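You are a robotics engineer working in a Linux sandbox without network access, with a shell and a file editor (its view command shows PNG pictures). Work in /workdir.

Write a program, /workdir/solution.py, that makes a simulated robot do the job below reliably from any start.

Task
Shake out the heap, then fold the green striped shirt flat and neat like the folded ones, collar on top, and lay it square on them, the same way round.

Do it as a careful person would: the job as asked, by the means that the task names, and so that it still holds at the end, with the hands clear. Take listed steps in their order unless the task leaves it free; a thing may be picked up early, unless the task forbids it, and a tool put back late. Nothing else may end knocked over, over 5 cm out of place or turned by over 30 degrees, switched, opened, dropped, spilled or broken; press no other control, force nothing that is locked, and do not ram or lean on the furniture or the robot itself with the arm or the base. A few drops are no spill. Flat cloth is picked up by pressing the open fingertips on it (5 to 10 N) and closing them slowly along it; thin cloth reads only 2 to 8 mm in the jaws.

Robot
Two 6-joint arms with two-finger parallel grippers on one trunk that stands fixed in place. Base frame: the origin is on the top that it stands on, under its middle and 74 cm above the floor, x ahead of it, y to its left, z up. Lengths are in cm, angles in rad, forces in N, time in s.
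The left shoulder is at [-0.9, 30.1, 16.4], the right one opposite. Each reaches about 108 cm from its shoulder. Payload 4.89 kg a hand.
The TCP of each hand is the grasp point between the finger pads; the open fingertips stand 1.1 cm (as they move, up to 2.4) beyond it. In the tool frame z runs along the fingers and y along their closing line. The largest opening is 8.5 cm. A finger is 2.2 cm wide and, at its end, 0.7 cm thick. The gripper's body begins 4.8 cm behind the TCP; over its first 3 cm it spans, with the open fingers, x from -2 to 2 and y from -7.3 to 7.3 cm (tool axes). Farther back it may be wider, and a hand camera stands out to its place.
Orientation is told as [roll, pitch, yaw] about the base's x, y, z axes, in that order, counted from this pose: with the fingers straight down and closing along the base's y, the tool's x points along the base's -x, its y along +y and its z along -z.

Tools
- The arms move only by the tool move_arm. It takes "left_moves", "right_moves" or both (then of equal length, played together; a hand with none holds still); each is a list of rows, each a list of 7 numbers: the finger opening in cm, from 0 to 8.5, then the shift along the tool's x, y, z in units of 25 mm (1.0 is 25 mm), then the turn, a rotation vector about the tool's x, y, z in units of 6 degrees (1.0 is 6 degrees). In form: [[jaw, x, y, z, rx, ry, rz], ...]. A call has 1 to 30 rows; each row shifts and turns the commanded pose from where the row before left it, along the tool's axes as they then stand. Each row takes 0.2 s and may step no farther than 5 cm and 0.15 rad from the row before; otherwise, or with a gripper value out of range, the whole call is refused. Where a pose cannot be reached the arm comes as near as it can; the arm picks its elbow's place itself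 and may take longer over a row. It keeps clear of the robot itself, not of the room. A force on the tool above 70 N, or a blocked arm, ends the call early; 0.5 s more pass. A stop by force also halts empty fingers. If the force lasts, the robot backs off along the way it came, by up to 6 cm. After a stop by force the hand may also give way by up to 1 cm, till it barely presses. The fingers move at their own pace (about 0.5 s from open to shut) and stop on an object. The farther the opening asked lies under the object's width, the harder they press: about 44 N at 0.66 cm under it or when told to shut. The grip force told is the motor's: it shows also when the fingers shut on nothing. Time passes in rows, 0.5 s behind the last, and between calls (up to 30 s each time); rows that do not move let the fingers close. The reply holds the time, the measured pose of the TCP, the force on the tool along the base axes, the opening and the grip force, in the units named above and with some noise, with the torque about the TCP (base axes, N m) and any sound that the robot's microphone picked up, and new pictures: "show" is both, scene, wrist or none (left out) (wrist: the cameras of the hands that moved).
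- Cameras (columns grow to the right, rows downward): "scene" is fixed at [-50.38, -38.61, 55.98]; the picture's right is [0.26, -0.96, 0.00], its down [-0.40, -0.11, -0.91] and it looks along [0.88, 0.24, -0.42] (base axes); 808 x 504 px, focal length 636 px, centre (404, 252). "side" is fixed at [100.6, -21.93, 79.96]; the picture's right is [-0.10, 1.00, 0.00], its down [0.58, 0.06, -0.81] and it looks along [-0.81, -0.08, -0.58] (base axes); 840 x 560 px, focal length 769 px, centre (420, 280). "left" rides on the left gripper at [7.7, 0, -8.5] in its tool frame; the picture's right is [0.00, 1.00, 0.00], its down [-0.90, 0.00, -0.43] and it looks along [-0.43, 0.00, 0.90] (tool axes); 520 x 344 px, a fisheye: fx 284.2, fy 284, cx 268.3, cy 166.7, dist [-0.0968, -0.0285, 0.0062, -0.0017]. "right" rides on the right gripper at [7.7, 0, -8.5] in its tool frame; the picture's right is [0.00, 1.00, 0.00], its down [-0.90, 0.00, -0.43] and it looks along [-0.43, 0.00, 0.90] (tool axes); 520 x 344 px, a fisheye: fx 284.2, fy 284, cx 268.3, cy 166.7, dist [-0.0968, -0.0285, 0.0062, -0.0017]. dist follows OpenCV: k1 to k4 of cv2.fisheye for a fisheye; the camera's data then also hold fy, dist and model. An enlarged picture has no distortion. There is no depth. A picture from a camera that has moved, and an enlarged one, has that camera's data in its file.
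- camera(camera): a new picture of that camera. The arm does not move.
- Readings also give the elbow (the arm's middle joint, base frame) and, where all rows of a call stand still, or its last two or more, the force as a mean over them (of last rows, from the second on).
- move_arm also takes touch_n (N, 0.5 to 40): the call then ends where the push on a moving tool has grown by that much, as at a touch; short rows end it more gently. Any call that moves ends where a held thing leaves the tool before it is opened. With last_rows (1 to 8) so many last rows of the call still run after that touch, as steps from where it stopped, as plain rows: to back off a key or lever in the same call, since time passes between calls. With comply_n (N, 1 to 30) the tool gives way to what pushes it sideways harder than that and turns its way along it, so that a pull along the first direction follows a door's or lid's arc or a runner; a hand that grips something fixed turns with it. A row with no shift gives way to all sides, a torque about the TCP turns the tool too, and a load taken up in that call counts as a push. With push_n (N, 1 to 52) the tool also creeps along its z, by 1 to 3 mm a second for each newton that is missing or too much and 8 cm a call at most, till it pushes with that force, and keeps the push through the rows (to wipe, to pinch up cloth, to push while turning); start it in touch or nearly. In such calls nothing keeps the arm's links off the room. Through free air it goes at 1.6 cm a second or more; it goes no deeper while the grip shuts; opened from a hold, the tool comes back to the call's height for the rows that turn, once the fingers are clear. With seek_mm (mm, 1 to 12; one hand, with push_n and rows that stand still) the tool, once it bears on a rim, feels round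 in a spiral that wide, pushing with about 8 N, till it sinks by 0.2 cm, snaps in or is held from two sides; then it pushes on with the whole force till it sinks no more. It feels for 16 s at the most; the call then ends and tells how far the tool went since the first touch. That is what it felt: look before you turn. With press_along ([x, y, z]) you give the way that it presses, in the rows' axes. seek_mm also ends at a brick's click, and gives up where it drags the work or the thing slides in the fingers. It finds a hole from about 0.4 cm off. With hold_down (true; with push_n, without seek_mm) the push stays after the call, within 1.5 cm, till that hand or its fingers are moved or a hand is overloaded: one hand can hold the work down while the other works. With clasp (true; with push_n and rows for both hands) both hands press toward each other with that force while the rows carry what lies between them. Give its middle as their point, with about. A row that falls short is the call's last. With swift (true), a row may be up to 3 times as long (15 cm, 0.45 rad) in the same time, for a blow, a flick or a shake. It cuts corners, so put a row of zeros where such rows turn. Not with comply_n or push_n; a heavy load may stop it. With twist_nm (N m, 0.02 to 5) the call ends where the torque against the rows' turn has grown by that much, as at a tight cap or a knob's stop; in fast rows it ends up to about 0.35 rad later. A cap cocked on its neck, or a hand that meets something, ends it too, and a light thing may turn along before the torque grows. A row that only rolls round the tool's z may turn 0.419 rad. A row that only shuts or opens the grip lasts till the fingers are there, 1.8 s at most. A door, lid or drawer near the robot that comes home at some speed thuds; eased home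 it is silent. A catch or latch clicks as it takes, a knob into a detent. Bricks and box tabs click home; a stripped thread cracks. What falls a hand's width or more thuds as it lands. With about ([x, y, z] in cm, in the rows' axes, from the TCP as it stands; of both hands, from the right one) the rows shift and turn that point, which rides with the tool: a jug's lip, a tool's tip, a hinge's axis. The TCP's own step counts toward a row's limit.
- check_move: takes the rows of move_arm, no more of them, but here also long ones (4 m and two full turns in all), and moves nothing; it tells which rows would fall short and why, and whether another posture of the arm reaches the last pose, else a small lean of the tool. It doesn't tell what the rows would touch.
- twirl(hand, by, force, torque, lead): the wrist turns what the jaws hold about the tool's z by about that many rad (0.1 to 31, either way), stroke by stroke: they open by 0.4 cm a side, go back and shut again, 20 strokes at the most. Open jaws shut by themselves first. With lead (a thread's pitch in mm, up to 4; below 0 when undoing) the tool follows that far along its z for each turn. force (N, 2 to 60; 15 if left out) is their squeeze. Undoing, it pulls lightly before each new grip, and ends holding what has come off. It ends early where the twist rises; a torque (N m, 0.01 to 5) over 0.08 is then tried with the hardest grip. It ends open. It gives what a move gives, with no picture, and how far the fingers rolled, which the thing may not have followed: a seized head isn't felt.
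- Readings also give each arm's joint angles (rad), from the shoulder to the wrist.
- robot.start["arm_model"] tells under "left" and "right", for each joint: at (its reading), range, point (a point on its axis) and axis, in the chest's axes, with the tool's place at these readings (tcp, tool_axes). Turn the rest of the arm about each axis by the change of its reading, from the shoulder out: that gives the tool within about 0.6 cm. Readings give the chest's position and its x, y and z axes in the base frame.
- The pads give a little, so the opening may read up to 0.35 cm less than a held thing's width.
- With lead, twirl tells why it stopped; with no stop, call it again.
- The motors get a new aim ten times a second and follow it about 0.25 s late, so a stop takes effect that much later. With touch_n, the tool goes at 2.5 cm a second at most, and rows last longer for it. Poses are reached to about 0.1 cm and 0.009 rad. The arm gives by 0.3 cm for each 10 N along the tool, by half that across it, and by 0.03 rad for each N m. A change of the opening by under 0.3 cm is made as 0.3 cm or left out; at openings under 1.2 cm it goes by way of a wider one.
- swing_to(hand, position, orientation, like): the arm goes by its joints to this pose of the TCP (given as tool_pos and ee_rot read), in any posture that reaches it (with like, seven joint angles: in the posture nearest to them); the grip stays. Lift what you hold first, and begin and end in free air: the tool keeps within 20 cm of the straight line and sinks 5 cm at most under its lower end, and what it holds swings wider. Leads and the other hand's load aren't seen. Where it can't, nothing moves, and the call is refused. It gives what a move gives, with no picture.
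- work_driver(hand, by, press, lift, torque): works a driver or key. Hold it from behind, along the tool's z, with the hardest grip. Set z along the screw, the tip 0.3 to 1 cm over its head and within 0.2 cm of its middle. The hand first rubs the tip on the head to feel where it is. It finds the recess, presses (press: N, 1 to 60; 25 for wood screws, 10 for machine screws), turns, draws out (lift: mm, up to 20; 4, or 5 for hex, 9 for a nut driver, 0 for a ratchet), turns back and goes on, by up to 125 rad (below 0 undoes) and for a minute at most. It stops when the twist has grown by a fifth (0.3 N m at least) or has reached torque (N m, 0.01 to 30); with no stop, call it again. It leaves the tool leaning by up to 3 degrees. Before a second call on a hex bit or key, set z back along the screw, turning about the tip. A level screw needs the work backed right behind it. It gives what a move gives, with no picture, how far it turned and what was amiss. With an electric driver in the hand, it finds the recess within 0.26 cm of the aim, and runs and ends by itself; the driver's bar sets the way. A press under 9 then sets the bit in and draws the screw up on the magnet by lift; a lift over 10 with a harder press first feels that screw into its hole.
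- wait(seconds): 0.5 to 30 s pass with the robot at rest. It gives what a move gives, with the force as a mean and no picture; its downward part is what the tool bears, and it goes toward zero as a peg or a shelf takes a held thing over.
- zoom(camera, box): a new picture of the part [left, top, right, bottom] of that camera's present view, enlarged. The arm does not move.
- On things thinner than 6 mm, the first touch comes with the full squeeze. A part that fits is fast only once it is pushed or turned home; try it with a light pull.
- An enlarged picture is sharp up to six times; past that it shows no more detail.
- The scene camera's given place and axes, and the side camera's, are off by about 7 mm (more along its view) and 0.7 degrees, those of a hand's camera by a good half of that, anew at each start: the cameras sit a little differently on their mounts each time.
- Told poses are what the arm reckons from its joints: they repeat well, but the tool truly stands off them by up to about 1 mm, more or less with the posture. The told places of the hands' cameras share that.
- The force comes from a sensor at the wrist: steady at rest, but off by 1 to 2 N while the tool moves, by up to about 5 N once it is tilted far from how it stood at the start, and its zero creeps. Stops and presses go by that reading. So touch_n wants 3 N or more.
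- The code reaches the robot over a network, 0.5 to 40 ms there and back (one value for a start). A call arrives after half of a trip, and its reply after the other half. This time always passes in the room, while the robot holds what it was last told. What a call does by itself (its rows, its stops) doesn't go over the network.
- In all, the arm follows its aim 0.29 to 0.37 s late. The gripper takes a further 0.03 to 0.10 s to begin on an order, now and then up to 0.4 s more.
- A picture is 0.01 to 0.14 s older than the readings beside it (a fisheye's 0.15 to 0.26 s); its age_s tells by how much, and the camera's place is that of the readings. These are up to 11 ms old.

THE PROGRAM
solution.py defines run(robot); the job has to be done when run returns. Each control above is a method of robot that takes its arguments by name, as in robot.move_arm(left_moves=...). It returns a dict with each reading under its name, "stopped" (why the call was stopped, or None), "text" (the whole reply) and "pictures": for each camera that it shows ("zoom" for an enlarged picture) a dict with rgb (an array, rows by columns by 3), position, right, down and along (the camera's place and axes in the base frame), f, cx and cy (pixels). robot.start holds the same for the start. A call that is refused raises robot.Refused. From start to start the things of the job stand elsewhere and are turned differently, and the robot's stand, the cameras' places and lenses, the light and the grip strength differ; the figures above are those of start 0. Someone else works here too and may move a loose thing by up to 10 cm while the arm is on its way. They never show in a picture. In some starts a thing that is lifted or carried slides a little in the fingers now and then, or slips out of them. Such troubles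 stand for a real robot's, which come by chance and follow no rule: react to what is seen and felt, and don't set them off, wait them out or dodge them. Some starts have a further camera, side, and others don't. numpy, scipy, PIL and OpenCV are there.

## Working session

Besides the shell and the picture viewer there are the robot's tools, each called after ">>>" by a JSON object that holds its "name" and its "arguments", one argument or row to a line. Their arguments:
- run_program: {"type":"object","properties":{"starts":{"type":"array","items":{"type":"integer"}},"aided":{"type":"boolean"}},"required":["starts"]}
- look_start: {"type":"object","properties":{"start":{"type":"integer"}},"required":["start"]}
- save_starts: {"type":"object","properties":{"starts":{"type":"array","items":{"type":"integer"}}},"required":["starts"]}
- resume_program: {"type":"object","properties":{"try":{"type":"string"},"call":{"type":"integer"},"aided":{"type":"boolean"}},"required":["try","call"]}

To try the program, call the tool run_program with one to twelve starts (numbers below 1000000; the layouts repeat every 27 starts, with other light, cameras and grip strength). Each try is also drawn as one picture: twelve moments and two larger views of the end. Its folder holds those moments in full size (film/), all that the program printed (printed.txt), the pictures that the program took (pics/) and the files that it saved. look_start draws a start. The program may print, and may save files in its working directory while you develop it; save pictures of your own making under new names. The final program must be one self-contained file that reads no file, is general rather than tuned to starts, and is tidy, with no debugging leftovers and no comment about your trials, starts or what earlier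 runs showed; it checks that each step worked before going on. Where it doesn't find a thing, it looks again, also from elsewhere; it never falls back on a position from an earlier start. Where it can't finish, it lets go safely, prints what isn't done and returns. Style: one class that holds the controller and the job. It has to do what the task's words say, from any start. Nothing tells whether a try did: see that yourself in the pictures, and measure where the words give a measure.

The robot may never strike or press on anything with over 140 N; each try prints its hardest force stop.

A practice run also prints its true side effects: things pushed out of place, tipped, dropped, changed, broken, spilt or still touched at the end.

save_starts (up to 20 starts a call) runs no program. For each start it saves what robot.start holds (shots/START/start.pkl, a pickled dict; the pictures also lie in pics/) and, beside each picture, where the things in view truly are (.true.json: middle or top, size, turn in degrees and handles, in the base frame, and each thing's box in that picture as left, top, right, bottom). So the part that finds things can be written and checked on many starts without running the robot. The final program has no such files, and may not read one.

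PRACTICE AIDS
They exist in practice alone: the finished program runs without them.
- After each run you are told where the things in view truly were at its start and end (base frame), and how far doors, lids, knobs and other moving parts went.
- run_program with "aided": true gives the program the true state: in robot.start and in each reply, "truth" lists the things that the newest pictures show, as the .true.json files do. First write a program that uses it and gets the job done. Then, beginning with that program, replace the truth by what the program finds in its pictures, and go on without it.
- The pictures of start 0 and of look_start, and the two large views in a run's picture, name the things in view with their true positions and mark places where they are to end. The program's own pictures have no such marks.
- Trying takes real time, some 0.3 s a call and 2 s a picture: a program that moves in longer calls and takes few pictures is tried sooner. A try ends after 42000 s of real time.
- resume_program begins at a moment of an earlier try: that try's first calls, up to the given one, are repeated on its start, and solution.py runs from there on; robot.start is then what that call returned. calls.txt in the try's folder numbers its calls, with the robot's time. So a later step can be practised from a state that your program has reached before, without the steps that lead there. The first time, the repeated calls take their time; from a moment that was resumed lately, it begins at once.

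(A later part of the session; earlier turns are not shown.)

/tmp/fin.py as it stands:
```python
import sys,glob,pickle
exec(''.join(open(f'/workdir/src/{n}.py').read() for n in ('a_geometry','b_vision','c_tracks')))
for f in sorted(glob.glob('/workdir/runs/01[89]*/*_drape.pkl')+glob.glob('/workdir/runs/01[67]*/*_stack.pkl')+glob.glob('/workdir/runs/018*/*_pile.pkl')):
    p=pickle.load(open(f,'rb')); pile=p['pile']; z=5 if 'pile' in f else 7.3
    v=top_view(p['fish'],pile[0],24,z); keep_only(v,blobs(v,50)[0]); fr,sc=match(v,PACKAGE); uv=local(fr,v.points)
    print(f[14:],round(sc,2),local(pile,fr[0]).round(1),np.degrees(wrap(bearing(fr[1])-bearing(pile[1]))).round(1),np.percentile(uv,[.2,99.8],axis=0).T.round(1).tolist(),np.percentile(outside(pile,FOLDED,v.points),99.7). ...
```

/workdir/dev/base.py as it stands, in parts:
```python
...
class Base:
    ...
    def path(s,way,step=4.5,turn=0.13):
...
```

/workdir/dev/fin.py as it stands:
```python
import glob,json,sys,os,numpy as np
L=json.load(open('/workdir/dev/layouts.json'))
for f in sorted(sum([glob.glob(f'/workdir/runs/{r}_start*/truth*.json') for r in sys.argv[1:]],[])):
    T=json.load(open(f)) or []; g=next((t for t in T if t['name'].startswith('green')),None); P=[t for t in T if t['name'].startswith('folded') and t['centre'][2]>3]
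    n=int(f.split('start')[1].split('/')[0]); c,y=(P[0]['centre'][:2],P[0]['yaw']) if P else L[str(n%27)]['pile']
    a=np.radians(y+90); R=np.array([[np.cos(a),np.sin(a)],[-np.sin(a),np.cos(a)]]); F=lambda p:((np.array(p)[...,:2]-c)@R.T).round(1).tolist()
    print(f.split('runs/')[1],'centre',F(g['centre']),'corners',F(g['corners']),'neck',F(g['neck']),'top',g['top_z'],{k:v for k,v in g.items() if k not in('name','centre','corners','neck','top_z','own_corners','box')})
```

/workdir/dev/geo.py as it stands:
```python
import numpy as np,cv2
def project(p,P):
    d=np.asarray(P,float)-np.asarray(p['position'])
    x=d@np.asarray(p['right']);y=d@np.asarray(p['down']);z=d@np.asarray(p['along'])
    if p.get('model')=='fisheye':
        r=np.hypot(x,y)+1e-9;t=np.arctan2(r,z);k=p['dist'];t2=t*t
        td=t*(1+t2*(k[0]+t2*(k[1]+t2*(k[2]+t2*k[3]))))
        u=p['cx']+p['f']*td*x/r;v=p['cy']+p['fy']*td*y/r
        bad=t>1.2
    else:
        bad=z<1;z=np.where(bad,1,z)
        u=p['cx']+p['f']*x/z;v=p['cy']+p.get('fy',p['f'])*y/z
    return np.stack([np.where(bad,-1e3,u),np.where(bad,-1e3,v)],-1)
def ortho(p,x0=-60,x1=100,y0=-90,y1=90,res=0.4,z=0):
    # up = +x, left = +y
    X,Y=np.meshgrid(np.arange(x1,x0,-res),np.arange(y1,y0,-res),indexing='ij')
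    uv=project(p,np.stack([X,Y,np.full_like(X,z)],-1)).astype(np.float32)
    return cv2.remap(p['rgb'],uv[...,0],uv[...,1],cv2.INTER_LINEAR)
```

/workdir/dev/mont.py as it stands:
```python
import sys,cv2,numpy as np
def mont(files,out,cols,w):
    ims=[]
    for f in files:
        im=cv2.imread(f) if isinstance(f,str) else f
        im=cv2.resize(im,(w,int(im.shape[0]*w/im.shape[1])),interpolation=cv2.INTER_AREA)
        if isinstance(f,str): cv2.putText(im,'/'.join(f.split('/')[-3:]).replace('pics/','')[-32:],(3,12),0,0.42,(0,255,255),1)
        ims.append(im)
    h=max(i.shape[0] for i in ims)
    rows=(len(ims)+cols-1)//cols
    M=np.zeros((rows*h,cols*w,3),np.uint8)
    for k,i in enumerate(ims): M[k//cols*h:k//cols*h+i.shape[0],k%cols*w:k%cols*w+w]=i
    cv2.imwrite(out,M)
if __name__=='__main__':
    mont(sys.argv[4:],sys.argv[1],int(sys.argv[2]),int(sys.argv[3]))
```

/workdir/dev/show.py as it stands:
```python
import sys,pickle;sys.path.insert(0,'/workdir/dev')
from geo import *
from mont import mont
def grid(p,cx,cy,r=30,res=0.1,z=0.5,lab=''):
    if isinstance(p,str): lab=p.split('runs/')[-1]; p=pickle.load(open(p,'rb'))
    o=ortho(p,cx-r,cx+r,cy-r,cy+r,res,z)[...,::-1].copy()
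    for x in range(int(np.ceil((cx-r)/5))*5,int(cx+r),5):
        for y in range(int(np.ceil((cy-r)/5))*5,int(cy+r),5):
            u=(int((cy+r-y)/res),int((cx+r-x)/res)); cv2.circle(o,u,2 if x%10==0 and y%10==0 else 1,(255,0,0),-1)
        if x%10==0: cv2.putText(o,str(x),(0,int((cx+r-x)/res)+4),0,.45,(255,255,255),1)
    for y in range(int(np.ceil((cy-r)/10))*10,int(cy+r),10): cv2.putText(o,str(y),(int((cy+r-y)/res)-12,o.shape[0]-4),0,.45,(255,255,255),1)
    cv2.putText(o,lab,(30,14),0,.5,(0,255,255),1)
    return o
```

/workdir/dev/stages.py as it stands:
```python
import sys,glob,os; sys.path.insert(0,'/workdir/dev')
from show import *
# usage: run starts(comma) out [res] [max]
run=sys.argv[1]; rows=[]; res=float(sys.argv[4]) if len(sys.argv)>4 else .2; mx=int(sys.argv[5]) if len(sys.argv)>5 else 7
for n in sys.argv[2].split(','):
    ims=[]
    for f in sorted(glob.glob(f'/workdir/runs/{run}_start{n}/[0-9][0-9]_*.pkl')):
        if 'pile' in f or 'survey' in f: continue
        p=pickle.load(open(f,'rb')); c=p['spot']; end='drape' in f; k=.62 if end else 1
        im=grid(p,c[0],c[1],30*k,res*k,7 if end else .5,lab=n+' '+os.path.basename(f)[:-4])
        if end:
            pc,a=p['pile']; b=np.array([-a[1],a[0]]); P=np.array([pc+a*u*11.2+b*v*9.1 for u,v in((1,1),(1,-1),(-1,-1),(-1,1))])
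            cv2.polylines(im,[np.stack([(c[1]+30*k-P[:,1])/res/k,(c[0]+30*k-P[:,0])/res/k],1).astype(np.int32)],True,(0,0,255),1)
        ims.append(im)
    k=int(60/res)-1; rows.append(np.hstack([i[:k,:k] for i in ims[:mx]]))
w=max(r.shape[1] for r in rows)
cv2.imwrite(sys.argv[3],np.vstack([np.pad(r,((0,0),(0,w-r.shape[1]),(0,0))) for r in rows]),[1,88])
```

>>> {"name": "run_program", "arguments": {
  "starts": [56,67,71,81,88,72],
  "aided": true
}}

```text
start 56: the program ran to its end; ended at 239 s after 102 calls; force stops 0; side effects: none; picture: runs/025_start56/film.png
truly, at the start (base frame, cm): green striped shirt middle [21.7, 21.9, 3.2], its own corners (two of the hem, then the upper outer ends) [[14.0, 19.7, 0.1], [21.0, 22.1, 0.1], [28.6, 13.2, 0.1], [14.7, 28.2, 0.1]], the middle of its top edge [30.4, 21.5, 0.5], 21% lying open; folded striped shirt middle [22.4, -19.5, 3.9], turned -100.0 degrees
truly, at the end (base frame, cm): green striped shirt middle [22.2, -19.1, 6.3], its own corners (two of the hem, then the upper outer ends) [[32.2, -18.2, 5.1], [31.0, -21.5, 5.1], [25.3, -19.0, 5.1], [23.4, -22.1, 6.9]], the middle of its top edge [33.2, -21.3, 5.3], 27% lying open; folded striped shirt middle [22.4, -19.5, 3.9], turned -100.0 degrees; folded striped shirt middle [21.8, -20.0, 1.8], turned -103.0 degrees; shirt board middle [22.5, -20.0, 2.3], turned -101.0 degrees
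The shirt lies folded on the pile.

start 67: the program ran to its end; ended at 237 s after 101 calls; force stops 0; side effects: none; picture: runs/025_start67/film.png
truly, at the start (base frame, cm): green striped shirt middle [20.8, 19.4, 3.2], its own corners (two of the hem, then the upper outer ends) [[12.9, 17.9, 0.1], [20.1, 19.6, 0.1], [27.0, 10.2, 0.1], [14.3, 26.3, 0.1]], the middle of its top edge [29.4, 18.2, 0.5], 20% lying open; folded striped shirt middle [22.0, -19.0, 3.9], turned -95.0 degrees; shirt board middle [22.2, -19.5, 2.3], turned -97.0 degrees
truly, at the end (base frame, cm): green striped shirt middle [21.7, -18.3, 6.3], its own corners (two of the hem, then the upper outer ends) [[32.8, -13.4, 5.1], [30.6, -16.2, 5.2], [23.6, -21.3, 5.1], [24.4, -18.1, 7.2]], the middle of its top edge [32.7, -21.6, 5.9], 26% lying open; folded striped shirt middle [22.0, -19.0, 3.9], turned -95.0 degrees; folded striped shirt middle [21.4, -19.5, 1.8], turned -98.0 degrees; shirt board middle [22.2, -19.5, 2.3], turned -97.0 degrees
The shirt lies folded on the pile.

start 71: the program ran to its end; ended at 250 s after 109 calls; force stops 0; side effects: none; picture: runs/025_start71/film.png
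truly, at the start (base frame, cm): green striped shirt middle [11.7, 16.4, 3.2], its own corners (two of the hem, then the upper outer ends) [[3.8, 14.9, 0.1], [11.0, 16.6, 0.1], [17.8, 7.1, 0.1], [5.2, 23.3, 0.1]], the middle of its top edge [20.3, 15.2, 0.5], 20% lying open; folded striped shirt middle [24.2, -19.7, 3.9], turned -111.0 degrees; folded striped shirt middle [23.5, -20.1, 1.8], turned -114.0 degrees; shirt board middle [24.2, -20.3, 2.3], turned -112.0 degrees
truly, at the end (base frame, cm): green striped shirt middle [24.0, -19.2, 6.4], its own corners (two of the hem, then the upper outer ends) [[34.8, -19.7, 5.1], [31.3, -21.6, 5.9], [25.8, -21.7, 5.1], [24.8, -23.1, 6.3]], the middle of its top edge [34.4, -24.4, 5.8], 26% lying open; folded striped shirt middle [24.2, -19.7, 3.9], turned -111.0 degrees; folded striped shirt middle [23.5, -20.1, 1.8], turned -114.0 degrees; shirt board middle [24.2, -20.3, 2.3], turned -112.0 degrees
The shirt lies folded on the pile.

start 81: the program ran to its end; ended at 195 s after 86 calls; force stops 0; side effects: none; picture: runs/025_start81/film.png
truly, at the start (base frame, cm): green striped shirt middle [12.6, -16.9, 3.2], its own corners (two of the hem, then the upper outer ends) [[19.1, -21.4, 0.1], [12.9, -17.6, 0.1], [14.7, -6.0, 0.1], [12.3, -26.4, 0.1]], the middle of its top edge [7.3, -10.0, 0.5], 20% lying open; folded striped shirt middle [40.4, 11.9, 3.9], turned 54.0 degrees; folded striped shirt middle [41.2, 12.1, 1.8], turned 51.0 degrees; shirt board middle [40.6, 12.4, 2.3], turned 53.0 degrees
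truly, at the end (base frame, cm): green striped shirt middle [40.4, 11.1, 6.2], its own corners (two of the hem, then the upper outer ends) [[31.8, 15.3, 5.2], [34.1, 17.3, 5.1], [39.3, 13.4, 5.0], [38.0, 11.3, 5.8]], the middle of its top edge [30.9, 17.5, 5.1], 28% lying open; folded striped shirt middle [40.4, 11.9, 3.9], turned 54.0 degrees
The shirt lies folded on the pile.

start 88: the program ran to its end; ended at 202 s after 89 calls; force stops 0; side effects: none; picture: runs/025_start88/film.png
truly, at the start (base frame, cm): green striped shirt middle [16.0, -13.5, 3.2], its own corners (two of the hem, then the upper outer ends) [[21.0, -19.7, 0.1], [16.1, -14.3, 0.1], [21.0, -3.7, 0.1], [13.0, -22.6, 0.1]], the middle of its top edge [12.8, -5.4, 0.5], 21% lying open; folded striped shirt middle [44.5, 9.6, 3.9], turned 69.0 degrees; folded striped shirt middle [45.3, 9.9, 1.8], turned 67.0 degrees; shirt board middle [44.5, 10.1, 2.3], turned 68.0 degrees
truly, at the end (base frame, cm): green striped shirt middle [45.0, 9.4, 6.4], its own corners (two of the hem, then the upper outer ends) [[36.1, 11.9, 5.1], [37.8, 13.0, 5.4], [41.5, 7.7, 7.4], [43.5, 11.2, 5.0]], the middle of its top edge [34.0, 12.7, 5.6], 27% lying open; folded striped shirt middle [44.5, 9.6, 3.9], turned 69.0 degrees; folded striped shirt middle [45.3, 9.9, 1.8], turned 67.0 degrees; shirt board middle [44.5, 10.1, 2.3], turned 68.0 degrees
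The shirt lies folded on the pile.

start 72: the program ran to its end; ended at 203 s after 96 calls; force stops 0; side effects: none; picture: runs/025_start72/film.png
truly, at the start (base frame, cm): green striped shirt middle [20.8, -1.2, 3.2], its own corners (two of the hem, then the upper outer ends) [[27.6, 3.0, 0.1], [21.6, -1.2, 0.1], [11.7, 5.1, 0.1], [29.4, -5.3, 0.1]], the middle of its top edge [12.4, -3.3, 0.5], 21% lying open
truly, at the end (base frame, cm): green striped shirt middle [-9.6, 25.2, 6.2], its own corners (two of the hem, then the upper outer ends) [[-11.6, 14.3, 5.1], [-11.8, 18.9, 5.1], [-10.7, 25.5, 5.1], [-12.8, 23.4, 6.6]], the middle of its top edge [-15.1, 14.5, 5.5], 29% lying open; folded striped shirt middle [-10.4, 24.0, 3.9], turned 155.0 degrees; folded striped shirt middle [-10.7, 24.7, 1.8], turned 153.0 degrees; shirt board middle [-11.0, 24.0, 2.3], turned 154.0 degrees
The shirt lies folded on the pile.
```

```bash
cd /workdir; python dev/stages.py 025 56,67,71,81,88,72 /tmp/a.jpg .27 9; python dev/ends.py 025 56,67,71,81,88,72 /tmp/b.jpg 1; python dev/fin.py 025; for n in 56 67 71 81 88 72; do echo == $n; grep -E "cost|seen|SHORT|shut False|RELEASE|inspect|tilt|patted|^\[free" runs/025_start$n/log.txt | sed -E 's/\| own.*open/open/' | cut -c1-230 | grep -v "force on the tool changed"; done
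```

```text
025_start56/truth08.json centre [-0.3, 0.4] corners [[9.6, 9.8], [-10.4, 8.8], [-10.5, -7.2], [10.7, -8.7]] neck [10.9, 0.1] top 9.2 {'lies_open': 0.27}
025_start67/truth08.json centre [-0.4, 0.7] corners [[9.5, 9.7], [-9.6, 9.0], [-10.4, -6.6], [11.2, -7.1]] neck [10.9, -1.7] top 9.7 {'lies_open': 0.26}
025_start71/truth08.json centre [-0.4, 0.4] corners [[9.4, 9.1], [-10.6, 8.1], [-10.9, -6.3], [10.3, -8.2]] neck [11.2, -0.7] top 8.8 {'lies_open': 0.26}
025_start72/truth08.json centre [-1.4, 0.2] corners [[8.6, -9.0], [8.4, 8.9], [-9.5, 9.8], [-12.0, -8.4]] neck [10.6, -0.2] top 8.3 {'lies_open': 0.29}
025_start81/truth07.json centre [-0.5, 0.6] corners [[10.1, -8.4], [8.1, 10.2], [-9.5, 9.4], [-10.7, -8.1]] neck [11.0, 1.1] top 8.4 {'lies_open': 0.28}
025_start88/truth07.json centre [-0.5, 0.0] corners [[10.2, -8.7], [10.0, 8.6], [-11.3, 6.0], [-9.9, -9.1]] neck [10.9, 0.9] top 8.9 {'lies_open': 0.27}
== 56
[tilt left [1.5 8.2]] t=16 r=100 open 0.21 top 11.1
[drag cost 0.0 right sw0 [0 0]/[0 0]] t=16 r=101 open 0.21 top 11.1
[free] t=36 r=1146 open 0.24 top 7.8
[seen halved 0.20/0.37 area 338  u [20.4 40.9]] t=40 r=1176 open 0.24 top 7.8
[shake cost 4.3 left sw45 [-11  11]/[-11  11] right sw0 [0 0]/[ 15 -14]] t=40 r=1181 open 0.24 top 7.8
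[free] t=78 r=2080 open 0.56 top 5.3
[seen halved 0.28/0.53 area 809  u [21.6 50. ]] t=83 r=2105 open 0.56 top 5.3
[shake cost 0.8 left sw0 [0 0]/[0 0] right sw0 [15  0]/[ 0 15]] t=83 r=2107 open 0.56 top 5.3
[free] t=110 r=2697 open 0.61 top 5.3
[seen halved 0.56/0.64 area 865 [None, [-15.9, 16.0], [-15.7, 15.6]] u [ 6.5 37.3]] t=113 r=2710 open 0.61 top 5.3
[spread cost 1.9 left sw0 [0 0]/[-15  14] right sw0 [0 0]/[-15   0]] t=113 r=2716 open 0.61 top 5.3
[free] t=147 r=3178 open 0.93 top 2.8
[seen flat 0.92/0.79 area 1374 [[-14.6, 15.6], [-15.9, 16.2], [-18.8, 18.9]] u [ 0.1 42.6]] t=151 r=3199 open 0.93 top 2.8
[halve cost 1.0 left sw0 [0 0]/[  0 -15] right sw0 [0 0]/[  0 -15]] t=151 r=3203 open 0.93 top 2.8
[free] t=182 r=3602 open 0.51 top 2.5
[seen halved 0.48/0.94 area 748 [None, [-16.1, 16.4], [-20.6, 19.2]] u [21.  43.1]] t=184 r=3613 open 0.51 top 2.5
[drape cost 1.7 left sw0 [15  0]/[15 14] right sw0 [0 0]/[ 0 30]] t=189 r=3628 open 0.51 top 2.5
[free] t=217 r=4099 open 0.27 top 9.1
[patted 2 7] t=225 r=4162 l:[ 15.5 -11.   18.2] w=0.44 g=0 F=[-1  0  0] r:[ 30.6 -13.6  18.2] w=0.44 g=0 F=[-1  0  0] open 0.27 top 9.2
[patted 1 -7] t=225 r=4164 l:[ 15.5 -11.   18.2] w=0.44 g=0 F=[-1  0  0] r:[ 30.6 -13.6  18.2] w=0.44 g=0 F=[-1  0  0] open 0.27 top 9.2
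[patted 1 -7] t=235 r=4222 l:[ 28.1 -27.5  18.2] w=0.44 g=0 F=[-1  0 -1] r:[ 54.4 -28.5  43.1] w=0.44 g=0 F=[-1  0  1] open 0.27 top 9.2
[patted 2 -7] t=235 r=4225 l:[ 28.1 -27.5  18.2] w=0.44 g=0 F=[-1  0 -1] r:[ 54.4 -28.5  43.1] w=0.44 g=0 F=[-1  0  1] open 0.27 top 9.2
[inspect True [ 1.1 -0.3]] t=239 r=4239 open 0.27 top 9.2
== 67
[tilt left [-9.6  7.3]] t=11 r=69 open 0.2 top 11.1
[drag cost 0.0 right sw0 [0 0]/[0 0]] t=11 r=70 open 0.2 top 11.1
[free] t=30 r=1100 open 0.22 top 8.0
[seen halved 0.19/0.33 area 316  u [19.5 39.3]] t=35 r=1145 open 0.22 top 8.0
[shake cost 3.8 left sw45 [-11  11]/[-11  11] right sw0 [0 0]/[0 0]] t=35 r=1151 open 0.22 top 8.0
[free] t=68 r=1885 open 0.64 top 4.4
[seen halved 0.60/0.63 area 944 [[-11.3, -10.4], [-15.5, 16.2], [-15.3, 15.7]] u [ 5.1 37.3]] t=71 r=1904 open 0.64 top 4.4
[shake cost 1.4 left sw0 [-15   0]/[-15 -14] right sw0 [0 0]/[ 0 15]] t=71 r=1911 open 0.64 top 4.4
[free] t=109 r=2571 open 0.62 top 4.8
[seen halved 0.60/0.64 area 916 [None, [-15.9, 16.0], [-15.5, 15.8]] u [ 6.5 37.4]] t=112 r=2586 open 0.62 top 4.8
[spread cost 1.5 left sw0 [0 0]/[-15  14] right sw0 [0 0]/[-15   0]] t=112 r=2593 open 0.62 top 4.8
[free] t=147 r=3016 open 0.89 top 3.1
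[seen flat 0.91/0.75 area 1341 [[-16.0, 15.1], [-16.1, 15.2], [-18.5, 18.2]] u [ 0.3 42.7]] t=150 r=3033 open 0.89 top 3.1
[halve cost 1.1 left sw0 [-15   0]/[  0 -15] right sw0 [0 0]/[  0 -15]] t=150 r=3036 open 0.89 top 3.1
[free] t=179 r=3419 open 0.48 top 3.5
[seen halved 0.44/0.89 area 700 [None, [-16.5, 15.1], [-18.6, 19.8]] u [21.5 43.3]] t=182 r=3428 open 0.48 top 3.5
[drape cost 2.1 left sw0 [15  0]/[15 14] right sw0 [0 0]/[ 0 30]] t=186 r=3441 open 0.48 top 3.5
[free] t=215 r=3899 open 0.25 top 9.7
[patted 2 7] t=223 r=3967 l:[ 14.6 -11.   18.1] w=0.48 g=0 F=[-1  0 -1] r:[ 29.8 -12.7  18.2] w=0.48 g=0 F=[1 0 0] open 0.26 top 9.7
[patted 1 -7] t=223 r=3969 l:[ 14.6 -11.   18.1] w=0.48 g=0 F=[-1  0 -1] r:[ 29.8 -12.7  18.2] w=0.48 g=0 F=[1 0 0] open 0.26 top 9.7
[patted 1 -7] t=233 r=4027 l:[ 28.2 -26.5  18.2] w=0.48 g=0 F=[0 0 0] r:[ 54.3 -28.6  43.2] w=0.48 g=0 F=[0 0 0] open 0.26 top 9.7
[patted 2 -7] t=233 r=4028 l:[ 28.2 -26.5  18.2] w=0.48 g=0 F=[0 0 0] r:[ 54.3 -28.6  43.2] w=0.48 g=0 F=[0 0 0] open 0.26 top 9.7
[inspect True [ 0.4 -0.4]] t=236 r=4040 open 0.26 top 9.7
== 71
[tilt left [-11.7   3.7]] t=13 r=85 open 0.2 top 11.1
[drag cost 0.5 right sw0 [0 0]/[0 0]] t=13 r=86 open 0.2 top 11.1
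[free] t=32 r=1033 open 0.24 top 8.6
[seen halved 0.24/0.41 area 342  u [21.6 40.6]] t=36 r=1081 open 0.24 top 8.6
[shake cost 6.5 left sw-45 [-21 -21]/[0 0] right sw0 [0 0]/[15  0]] t=36 r=1086 open 0.24 top 8.6
[free] t=76 r=1942 open 0.55 top 5.4
[seen halved 0.27/0.49 area 819  u [14.3 56.6]] t=79 r=1956 open 0.55 top 5.4
[shake cost 1.2 left sw0 [0 0]/[-15 -14] right sw0 [15  0]/[ 0 15]] t=79 r=1959 open 0.55 top 5.4
[free] t=108 r=2455 open 0.64 top 3.8
[seen halved 0.52/0.65 area 959 [None, [-16.0, 15.8], [-15.9, 15.1]] u [ 5.3 37.7]] t=110 r=2472 open 0.64 top 3.8
[spread cost 2.9 left sw0 [0 0]/[-15   0] right sw-30 [0 0]/[-13  -7]] t=110 r=2479 open 0.64 top 3.8
[free] t=148 r=2947 open 0.92 top 3.1
[seen flat 0.93/0.78 area 1419 [[-15.5, 15.3], [-16.2, 16.0], [-21.3, 21.2]] u [-0.2 42.8]] t=153 r=2968 open 0.92 top 3.1
[halve cost 1.4 left sw0 [-15   0]/[-15 -14] right sw0 [0 0]/[  0 -15]] t=153 r=2970 open 0.92 top 3.1
[free] t=189 r=3439 open 0.5 top 3.0
[seen halved 0.47/0.93 area 758 [None, [-16.3, 15.9], [-21.8, 20.7]] u [21.3 43.6]] t=192 r=3448 open 0.5 top 3.0
[drape cost 1.6 left sw0 [15  0]/[15 14] right sw0 [0 0]/[ 0 30]] t=197 r=3463 open 0.5 top 3.0
[free] t=227 r=3864 open 0.26 top 8.8
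[patted 2 7] t=237 r=3951 l:[ 18.9 -10.1  18.2] w=0.59 g=0 F=[-1  0 -1] r:[ 33.  -15.6  18.2] w=0.45 g=0 F=[0 0 0] open 0.26 top 8.8
[patted 1 -7] t=237 r=3953 l:[ 18.9 -10.1  18.2] w=0.59 g=0 F=[-1  0 -1] r:[ 33.  -15.6  18.2] w=0.45 g=0 F=[0 0 0] open 0.26 top 8.8
[patted 1 -7] t=246 r=4013 l:[ 28.  -28.5  18.2] w=0.59 g=0 F=[0 0 0] r:[ 54.2 -28.7  43.3] w=0.49 g=0 F=[0 0 0] open 0.26 top 8.8
[patted 2 -7] t=246 r=4016 l:[ 28.  -28.5  18.2] w=0.59 g=0 F=[0 0 0] r:[ 54.2 -28.7  43.3] w=0.49 g=0 F=[0 0 0] open 0.26 top 8.8
[inspect True [ 0.7 -0.3]] t=250 r=4030 open 0.26 top 8.8
== 81
[tilt right [-5.4 -6.8]] t=12 r=74 open 0.2 top 11.1
[drag cost 0.7 left sw0 [0 0]/[0 0]] t=12 r=74 open 0.2 top 11.1
[free] t=36 r=1106 open 0.31 top 7.2
[seen halved 0.24/0.46 area 438  u [20.  40.5]] t=40 r=1152 open 0.3 top 7.2
[shake cost 7.8 left sw0 [0 0]/[-15  29] right sw-45 [21 21]/[14 49]] t=40 r=1158 open 0.3 top 7.2
[free] t=74 r=1882 open 0.62 top 4.2
[tilt left [ 1.7 -3.9]] t=86 r=1934 open 0.62 top 4.2
[seen halved 0.48/0.64 area 910 [[-14.2, -11.6], [-15.7, 15.9], [-15.4, 15.7]] u [ 4.7 37.4]] t=86 r=1935 open 0.62 top 4.2
[spread cost 5.8 right sw0 [0 0]/[-15   0] left sw30 [0 0]/[-13   7]] t=86 r=1936 open 0.62 top 4.2
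[free] t=114 r=2359 open 0.9 top 2.8
[seen flat 0.91/0.78 area 1357 [[-15.1, 15.0], [-15.2, 15.2], [-23.1, 20.6]] u [ 0.3 43.1]] t=119 r=2373 open 0.9 top 2.8
[halve cost 1.1 right sw0 [0 0]/[  0 -15] left sw0 [0 0]/[  0 -15]] t=119 r=2378 open 0.9 top 2.8
[free] t=148 r=2747 open 0.48 top 3.3
[seen halved 0.46/0.92 area 722 [None, [-15.0, 16.5], [-18.7, 19.6]] u [21.4 43.6]] t=150 r=2759 open 0.48 top 3.3
[drape cost 1.1 right sw0 [15  0]/[15 29] left sw0 [0 0]/[ 0 15]] t=154 r=2773 open 0.48 top 3.3
[free] t=177 r=3262 open 0.28 top 8.8
[patted 2 7] t=185 r=3344 l:[30.5 10.  18.2] w=0.55 g=0 F=[ 0  0 -1] r:[43.   1.2 18.2] w=0.44 g=0 F=[ 0  0 -1] open 0.28 top 8.8
[patted 2 -7] t=192 r=3417 l:[38.6 21.4 18.2] w=0.55 g=0 F=[0 0 0] r:[51.1 12.8 18.1] w=0.44 g=0 F=[-1  0 -1] open 0.28 top 8.4
[inspect True [0.7 0.1]] t=195 r=3429 open 0.28 top 8.4
== 88
[tilt left [ 3.5 -1.9]] t=18 r=107 open 0.21 top 11.1
[drag cost 0.0 left sw0 [0 0]/[0 0]] t=18 r=108 open 0.21 top 11.1
[free] t=35 r=1064 open 0.29 top 7.0
[seen halved 0.23/0.44 area 409  u [19.9 41.3]] t=43 r=1105 open 0.29 top 7.0
[shake cost 6.6 left sw0 [0 0]/[-30  13] right sw-45 [21 21]/[-11  11]] t=43 r=1109 open 0.29 top 7.0
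[free] t=79 r=1945 open 0.53 top 4.8
[seen halved 0.52/0.62 area 783 [None, [-15.0, 15.5], [-15.5, 15.7]] u [ 8.2 37.8]] t=83 r=1961 open 0.53 top 4.8
[spread cost 1.3 right sw0 [0 0]/[0 0] left sw0 [0 0]/[-15   0]] t=83 r=1963 open 0.53 top 4.8
[free] t=111 r=2346 open 0.9 top 3.2
[seen flat 0.91/0.77 area 1370 [[-15.5, 15.1], [-16.0, 15.3], [-23.7, 19.6]] u [ 0.1 42.5]] t=115 r=2359 open 0.9 top 3.2
[halve cost 1.3 right sw0 [0 0]/[  0 -30] left sw0 [0 0]/[  0 -15]] t=115 r=2365 open 0.9 top 3.2
[free] t=145 r=2796 open 0.5 top 3.6
[seen halved 0.47/0.93 area 740 [None, [-16.2, 16.0], [-21.2, 19.5]] u [20.8 43.3]] t=149 r=2810 open 0.5 top 3.6
[drape cost 1.1 right sw0 [15  0]/[ 15 -14] left sw0 [0 0]/[  0 -15]] t=152 r=2824 open 0.5 top 3.6
[free] t=180 r=3367 open 0.26 top 9.3
[patted 2 7] t=187 r=3434 l:[35.7  5.  18.2] w=0.56 g=0 F=[0 0 0] r:[50.  -0.3 18.2] w=0.6 g=0 F=[ 1 -1  1] open 0.26 top 8.9
[patted 2 -7] t=199 r=3559 l:[40.7 18.2 18.2] w=0.56 g=0 F=[0 0 0] r:[54.8 12.8 18.2] w=0.56 g=0 F=[1 0 1] open 0.27 top 8.9
[inspect True [1.  0.3]] t=202 r=3572 open 0.27 top 8.9
== 72
[tilt left [0.7 3.9]] t=11 r=75 open 0.21 top 11.1
[drag cost 0.0 left sw0 [0 0]/[0 0]] t=15 r=102 open 0.21 top 11.1
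[free] t=32 r=1150 open 0.24 top 7.9
[seen halved 0.20/0.40 area 329  u [21.1 40.3]] t=34 r=1170 open 0.24 top 7.9
[shake cost 1.0 left sw0 [0 0]/[-15   0] right sw0 [0 0]/[0 0]] t=34 r=1171 open 0.24 top 7.9
[free] t=64 r=1887 open 0.6 top 4.8
[seen halved 0.56/0.63 area 884 [None, [-15.7, 16.0], [-15.2, 15.5]] u [ 7.3 37.4]] t=68 r=1902 open 0.6 top 4.8
[spread cost 0.6 right sw0 [0 0]/[-15  14] left sw0 [0 0]/[-15   0]] t=68 r=1904 open 0.6 top 4.8
[free] t=97 r=2393 open 0.92 top 3.8
[seen flat 0.90/0.76 area 1381 [[-16.0, 15.5], [-15.8, 16.0], [-20.6, 18.6]] u [ 0.1 42.7]] t=101 r=2404 open 0.92 top 3.8
[halve cost 2.0 right sw0 [-15   0]/[-15 -14] left sw0 [0 0]/[  0 -15]] t=101 r=2410 open 0.92 top 3.8
[free] t=132 r=2857 open 0.5 top 3.2
[seen halved 0.46/0.92 area 745 [None, [-16.0, 16.1], [-20.7, 20.1]] u [21.2 43.6]] t=135 r=2870 open 0.5 top 3.2
[drape cost 9.6 right sw0 [30  0]/[ 0 60] left sw0 [0 0]/[-15   0]] t=143 r=2897 open 0.5 top 3.2
[free] t=173 r=3544 open 0.29 top 8.5
[patted 1 7] t=173 r=3548 l:[-7.8 14.3 17. ] w=2.52 g=0 F=[0 0 0] r:[ 0.6 26.6 15.9] w=2.56 g=0 F=[-1  0  0] open 0.29 top 8.5
[patted 1 7] t=185 r=3615 l:[-7.5 14.7 18.2] w=0.48 g=0 F=[0 0 0] r:[ 49.3 -28.5  55.6] w=2.56 g=0 F=[0 0 0] open 0.29 top 8.5
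[patted 2 7] t=185 r=3617 l:[-7.5 14.7 18.2] w=0.48 g=0 F=[0 0 0] r:[ 49.3 -28.5  55.6] w=2.56 g=0 F=[0 0 0] open 0.29 top 8.5
[patted 1 -7] t=193 r=3677 l:[-14.4  33.1  18. ] w=0.48 g=0 F=[0 0 0] r:[41.9 -7.1 43.3] w=2.56 g=0 F=[0 1 0] open 0.29 top 8.3
[patted 1 -7] t=201 r=3735 l:[-19.7  20.7  18.2] w=0.48 g=0 F=[0 0 0] r:[41.9 -7.1 43.4] w=2.56 g=0 F=[0 0 0] open 0.29 top 8.3
[patted 2 -7] t=201 r=3737 l:[-19.7  20.7  18.2] w=0.48 g=0 F=[0 0 0] r:[41.9 -7.1 43.4] w=2.56 g=0 F=[0 0 0] open 0.29 top 8.3
[inspect True [-0.2 -0.1]] t=203 r=3746 open 0.29 top 8.3
```

View /tmp/a.jpg

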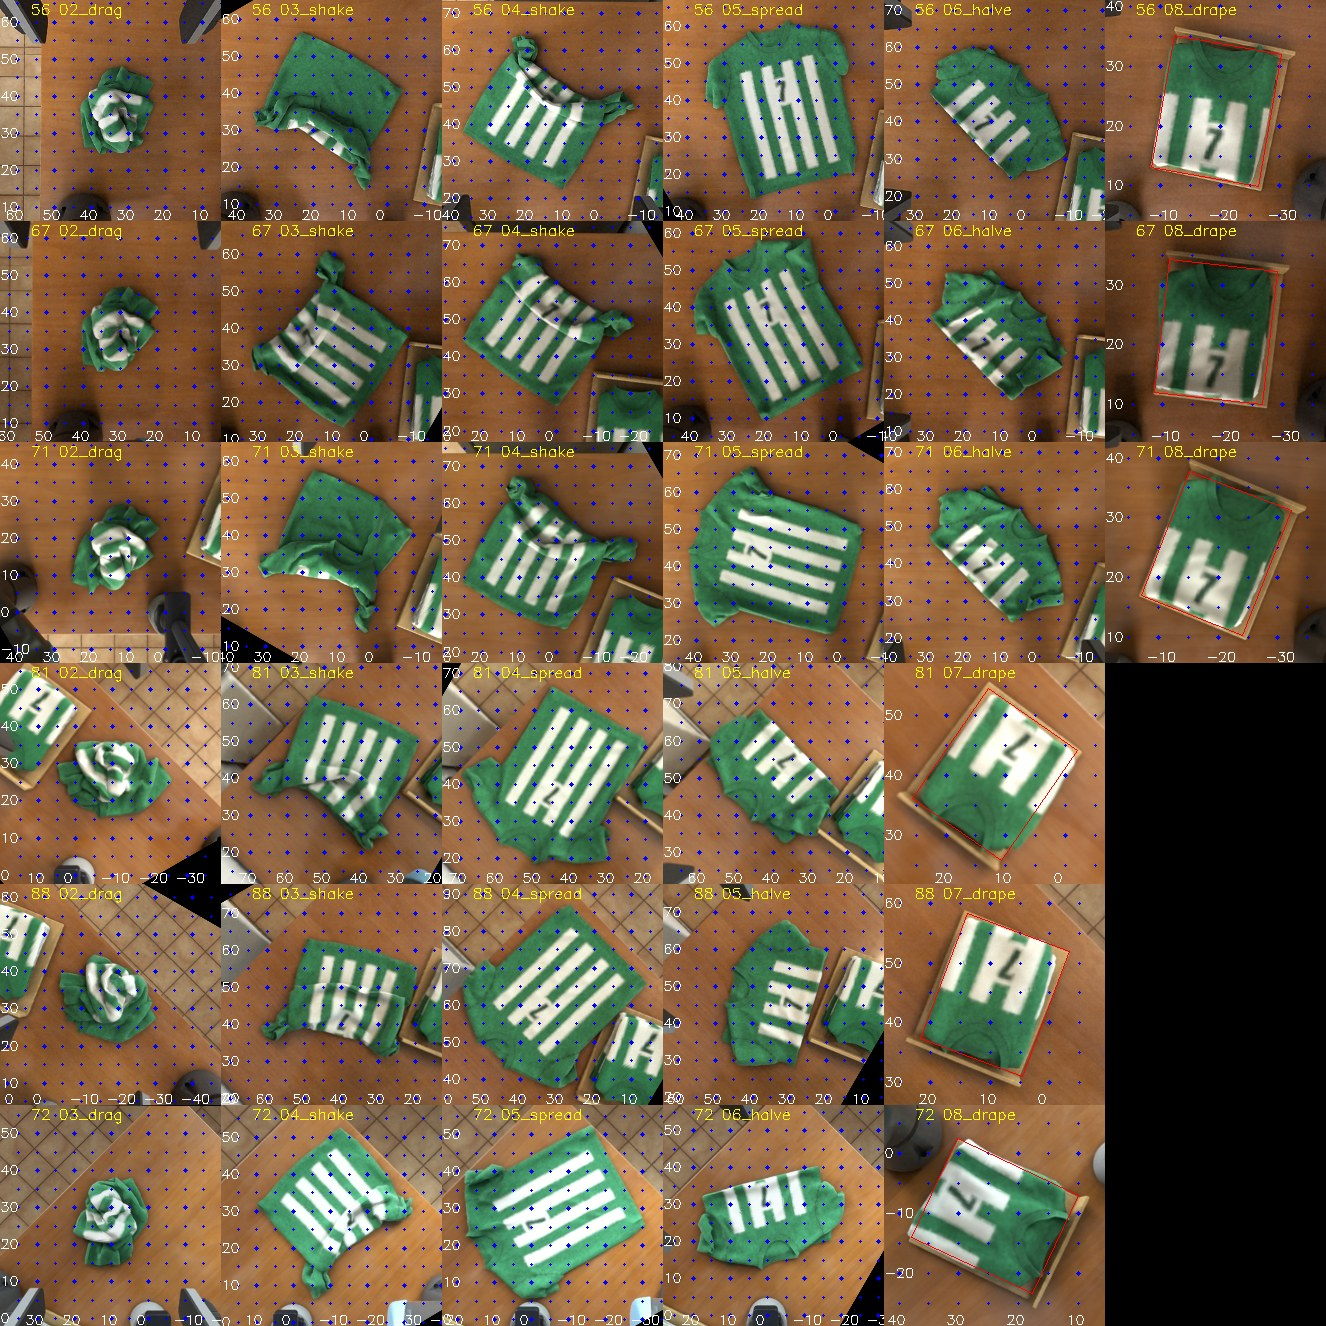

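View /tmp/b.jpg

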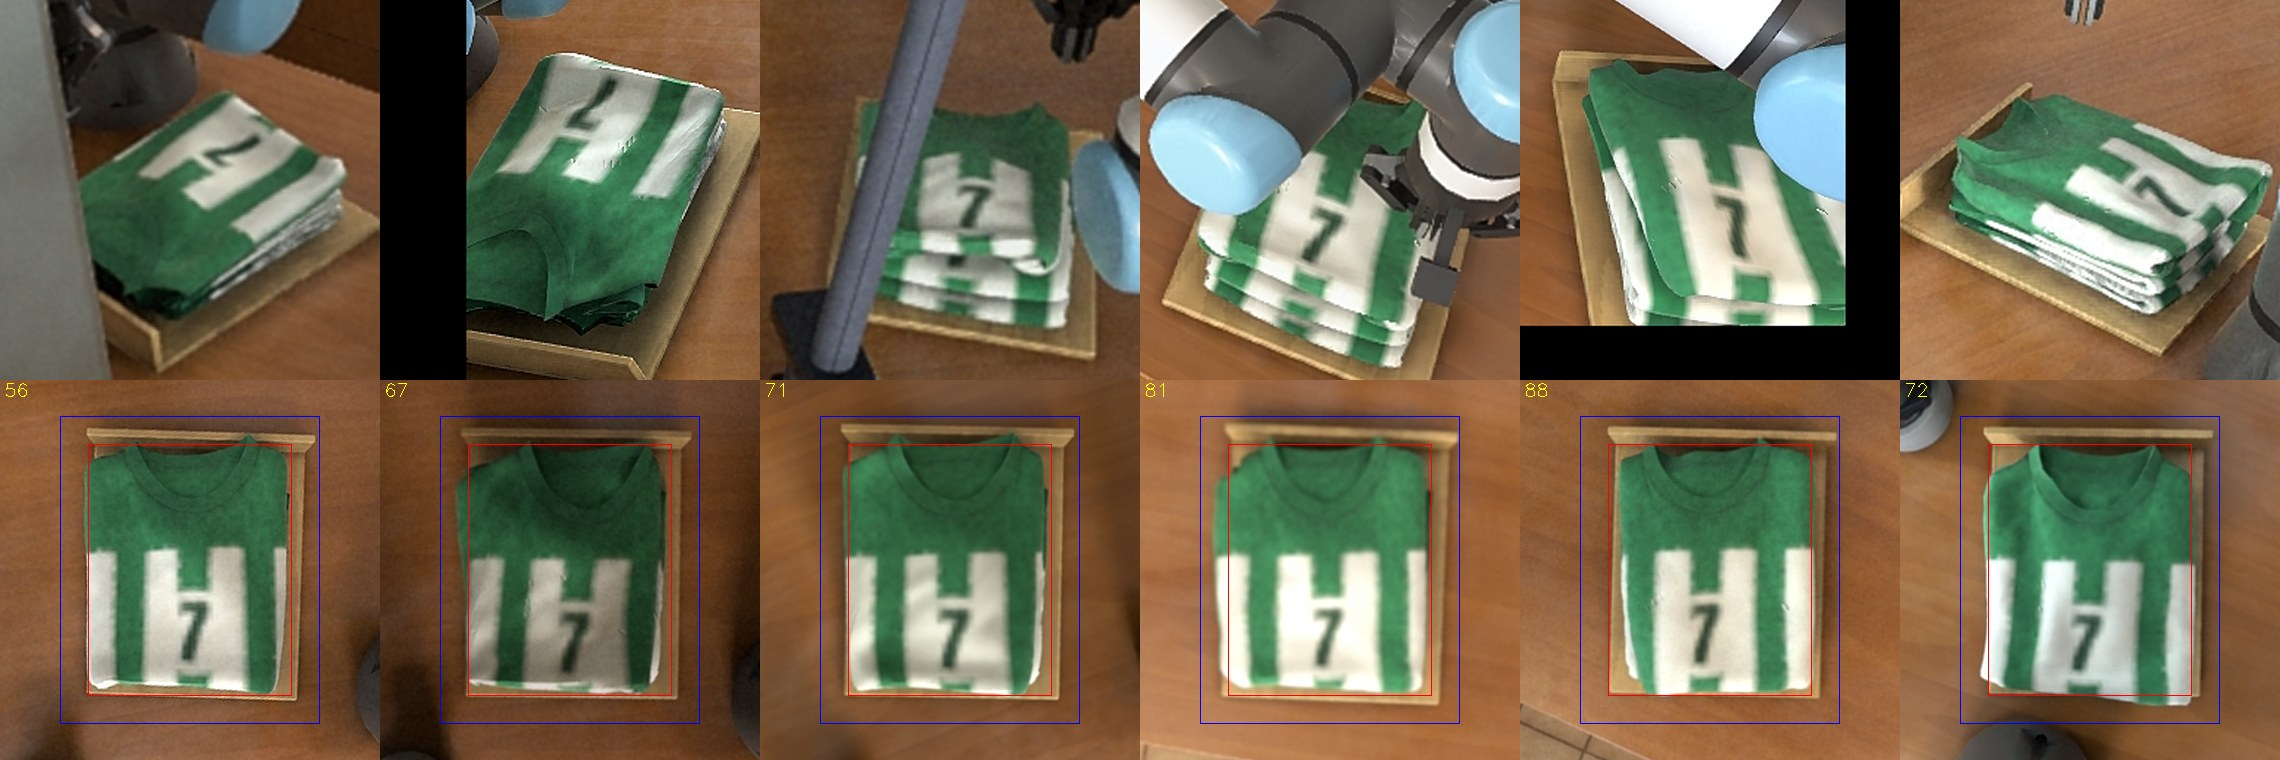

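```bash
cd /workdir; grep -A14 "halve cost" runs/025_start67/log.txt | cut -c1-330; grep -A14 "halve cost" runs/025_start56/log.txt | cut -c1-330 | head -10; cat > /tmp/s.py <<'E'
import sys,glob,os; sys.path.insert(0,'/workdir/dev')
from show import *
ims=[]
for r in ('025_start67','025_start56','025_start81','025_start72'):
    row=[]
    for k in ('spread','halve'):
        p=pickle.load(open(sorted(glob.glob(f'/workdir/runs/{r}/*_{k}.pkl'))[-1],'rb')); c=p['spot']; row.append(grid(p,c[0],c[1],28,.12,.5,lab=r+k)[:460,:460])
    ims.append(np.vstack(row))
cv2.imwrite('/tmp/a.jpg',np.hstack(ims))
E
python /tmp/s.py
```

```text
[halve cost 1.1 left sw0 [-15   0]/[  0 -15] right sw0 [0 0]/[  0 -15]] t=150 r=3036 | own [[10.3, 19.9, 0.2], [24.4, -6.3, 0.4], [54.7, 14.0, 1.3], [34.9, 36.5, 1.1]] neck [54.2, 26.2, 0.2] open 0.89 top 3.1
[touch] t=163 r=3090 l:[29.7 27.6  3.4] w=3.55 g=0 F=[-1  0  0] r:[40.7  6.9  3.2] w=3.55 g=0 F=[1 0 0] | own [[10.3, 19.9, 0.2], [24.4, -6.3, 0.4], [54.7, 14.0, 1.3], [34.9, 36.5, 1.1]] neck [54.2, 26.2, 0.2] open 0.89 top 3.1
[push] t=165 r=3125 l:[29.6 27.8  2.7] w=3.55 g=0 F=[-1  0  1] r:[40.7  6.9  2.5] w=3.55 g=1 F=[ 0 -2  7] | own [[10.3, 19.9, 0.2], [24.4, -6.3, 0.4], [54.7, 14.0, 1.3], [34.9, 36.5, 1.1]] neck [54.2, 26.2, 0.2] open 0.89 top 3.1
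[push] t=166 r=3163 l:[29.6 27.8  2.7] w=3.55 g=0 F=[-1 -1  6] r:[40.7  6.9  2.5] w=3.55 g=0 F=[-1 -1  6] | own [[10.3, 19.9, 0.2], [24.4, -6.3, 0.5], [54.7, 14.0, 1.3], [34.9, 36.5, 1.1]] neck [54.2, 26.2, 0.2] open 0.89 top 3.1
[shut True] t=168 r=3212 l:[29.8 27.5  2.8] w=0.36 g=10 F=[-2  2  8] r:[40.8  6.7  2.7] w=0.32 g=37 F=[0 1 5] | own [[11.1, 20.6, 0.2], [25.8, -6.0, 0.6], [53.7, 13.2, 1.4], [33.9, 35.9, 1.2]] neck [53.2, 25.5, 0.2] open 0.84 top 3.2
[hang] t=173 r=3327 l:[60.6  4.6 28.7] w=0.36 g=10 F=[-1 -1  0] r:[ 44.3 -12.6  29.1] w=0.27 g=36 F=[0 0 0] | own [[60.3, 6.8, 6.5], [39.8, -12.7, 7.1], [45.7, -14.5, 12.5], [65.5, 9.1, 14.7]] neck [52.5, -6.5, 6.2] open 0.14 top 27.8
[laid] t=177 r=3399 l:[39.2 26.9  3.7] w=0.36 g=10 F=[0 0 1] r:[22.1 10.   3.9] w=0.27 g=37 F=[1 0 0] | own [[53.1, 13.3, 0.5], [32.6, -6.7, 0.3], [32.6, -1.2, 1.6], [50.7, 23.2, 1.0]] neck [44.0, 2.6, 0.8] open 0.47 top 3.5
[free] t=179 r=3419 | own [[53.1, 13.3, 0.5], [32.6, -6.7, 0.3], [32.6, -1.2, 1.5], [50.8, 23.2, 1.0]] neck [44.0, 2.5, 0.8] open 0.48 top 3.5
[look halve] t=182 r=3427 | own [[53.1, 13.3, 0.5], [32.6, -6.7, 0.3], [32.6, -1.2, 1.5], [50.8, 23.2, 1.0]] neck [44.0, 2.5, 0.8] open 0.48 top 3.5
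[seen halved 0.44/0.89 area 700 [None, [-16.5, 15.1], [-18.6, 19.8]] u [21.5 43.3]] t=182 r=3428 | own [[53.1, 13.3, 0.5], [32.6, -6.7, 0.3], [32.6, -1.2, 1.5], [50.8, 23.2, 1.0]] neck [44.0, 2.5, 0.8] open 0.48 top 3.5
[look pile] t=186 r=3440 | own [[53.1, 13.3, 0.5], [32.6, -6.7, 0.3], [32.6, -1.2, 1.5], [50.8, 23.2, 1.0]] neck [44.0, 2.5, 0.8] open 0.48 top 3.5
[pile [ 22.2 -18.9] -6.1] t=186 r=3440 | own [[53.1, 13.3, 0.5], [32.6, -6.7, 0.3], [32.6, -1.2, 1.5], [50.8, 23.2, 1.0]] neck [44.0, 2.5, 0.8] open 0.48 top 3.5
[drape cost 2.1 left sw0 [15  0]/[15 14] right sw0 [0 0]/[ 0 30]] t=186 r=3441 | own [[53.1, 13.3, 0.5], [32.6, -6.7, 0.3], [32.6, -1.2, 1.5], [50.8, 23.2, 1.0]] neck [44.0, 2.5, 0.8] open 0.48 top 3.5
[touch] t=198 r=3478 l:[38.5 23.9  3.3] w=5.53 g=0 F=[-1  0  1] r:[48.8 12.9  3.1] w=5.53 g=0 F=[1 0 0] | own [[53.1, 13.3, 0.5], [32.6, -6.7, 0.3], [32.6, -1.2, 1.5], [50.8, 23.1, 1.0]] neck [44.0, 2.5, 0.8] open 0.47 top 3.5
[push] t=199 r=3504 l:[38.6 23.8  2.6] w=5.56 g=0 F=[-2  0  4] r:[48.9 12.9  2.4] w=5.59 g=3 F=[-1 -2 10] | own [[53.5, 13.7, 1.1], [32.6, -6.7, 0.3], [32.6, -1.2, 1.5], [50.9, 23.1, 1.1]] neck [44.0, 2.6, 0.9] open 0.47 top 3.5
[halve cost 1.0 left sw0 [0 0]/[  0 -15] right sw0 [0 0]/[  0 -15]] t=151 r=3203 | own [[13.8, 23.0, 0.2], [22.0, -3.5, 0.2], [51.6, 1.8, 0.1], [43.3, 32.1, 0.6]] neck [58.8, 18.1, 0.2] open 0.93 top 2.8
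[touch] t=166 r=3259 l:[35.3 25.   3.2] w=3.53 g=0 F=[0 0 0] r:[41.2  1.9  3.2] w=3.49 g=0 F=[0 1 1] | own [[13.8, 23.0, 0.2], [22.0, -3.5, 0.2], [51.6, 1.8, 0.1], [43.3, 32.1, 0.6]] neck [58.8, 18.1, 0.2] open 0.93 top 2.8
[push] t=168 r=3279 l:[35.3 25.   2.6] w=3.53 g=0 F=[-1  0  3] r:[41.2  1.8  2.7] w=3.49 g=0 F=[0 0 1] | own [[13.8, 23.0, 0.2], [22.0, -3.5, 0.2], [51.6, 1.8, 0.1], [43.3, 32.1, 0.6]] neck [58.8, 18.1, 0.2] open 0.93 top 2.8
[push] t=169 r=3310 l:[35.3 25.   2.6] w=3.53 g=1 F=[-1  0  6] r:[41.2  1.8  2.5] w=3.53 g=1 F=[-1  0  6] | own [[13.8, 23.0, 0.2], [22.0, -3.5, 0.2], [51.6, 1.8, 0.1], [43.3, 32.1, 0.6]] neck [58.8, 18.1, 0.2] open 0.93 top 2.8
[shut True] t=171 r=3353 l:[35.4 24.8  2.7] w=0.44 g=12 F=[-1  1  6] r:[41.3  1.6  2.6] w=0.32 g=44 F=[0 2 6] | own [[14.9, 24.0, 0.5], [23.6, -3.4, 0.2], [50.6, 1.4, 0.1], [42.2, 31.8, 0.5]] neck [57.7, 17.6, 0.2] open 0.88 top 2.7
[hang] t=176 r=3513 l:[66.2  2.7 28.5] w=0.4 g=10 F=[-1  0  1] r:[ 50.6 -15.5  29.1] w=0.27 g=44 F=[-1  1  1] | own [[65.1, 5.3, 6.6], [46.9, -14.9, 6.9], [46.2, -17.3, 12.4], [71.5, 6.6, 13.5]] neck [59.1, -8.2, 6.2] open 0.15 top 27.8
[laid] t=180 r=3583 l:[45.1 23.7  3.6] w=0.4 g=9 F=[0 0 1] r:[28.   7.   3.8] w=0.27 g=44 F=[0 1 0] | own [[58.6, 10.0, 0.1], [39.5, -8.6, 0.2], [33.4, -6.5, 0.1], [55.5, 20.0, 0.3]] neck [50.6, -0.3, 0.4] open 0.51 top 2.6
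[free] t=182 r=3602 | own [[58.6, 10.0, 0.1], [39.5, -8.6, 0.2], [33.5, -6.5, 0.1], [55.5, 20.0, 0.3]] neck [50.6, -0.3, 0.3] open 0.51 top 2.5
[look halve] t=184 r=3612 | own [[58.6, 10.0, 0.1], [39.5, -8.6, 0.2], [33.5, -6.5, 0.1], [55.5, 20.0, 0.3]] neck [50.6, -0.3, 0.3] open 0.51 top 2.5
[seen halved 0.48/0.94 area 748 [None, [-16.1, 16.4], [-20.6, 19.2]] u [21.  43.1]] t=184 r=3613 | own [[58.6, 10.0, 0.1], [39.5, -8.6, 0.2], [33.5, -6.5, 0.1], [55.5, 20.0, 0.3]] neck [50.6, -0.3, 0.3] open 0.51 top 2.5
```

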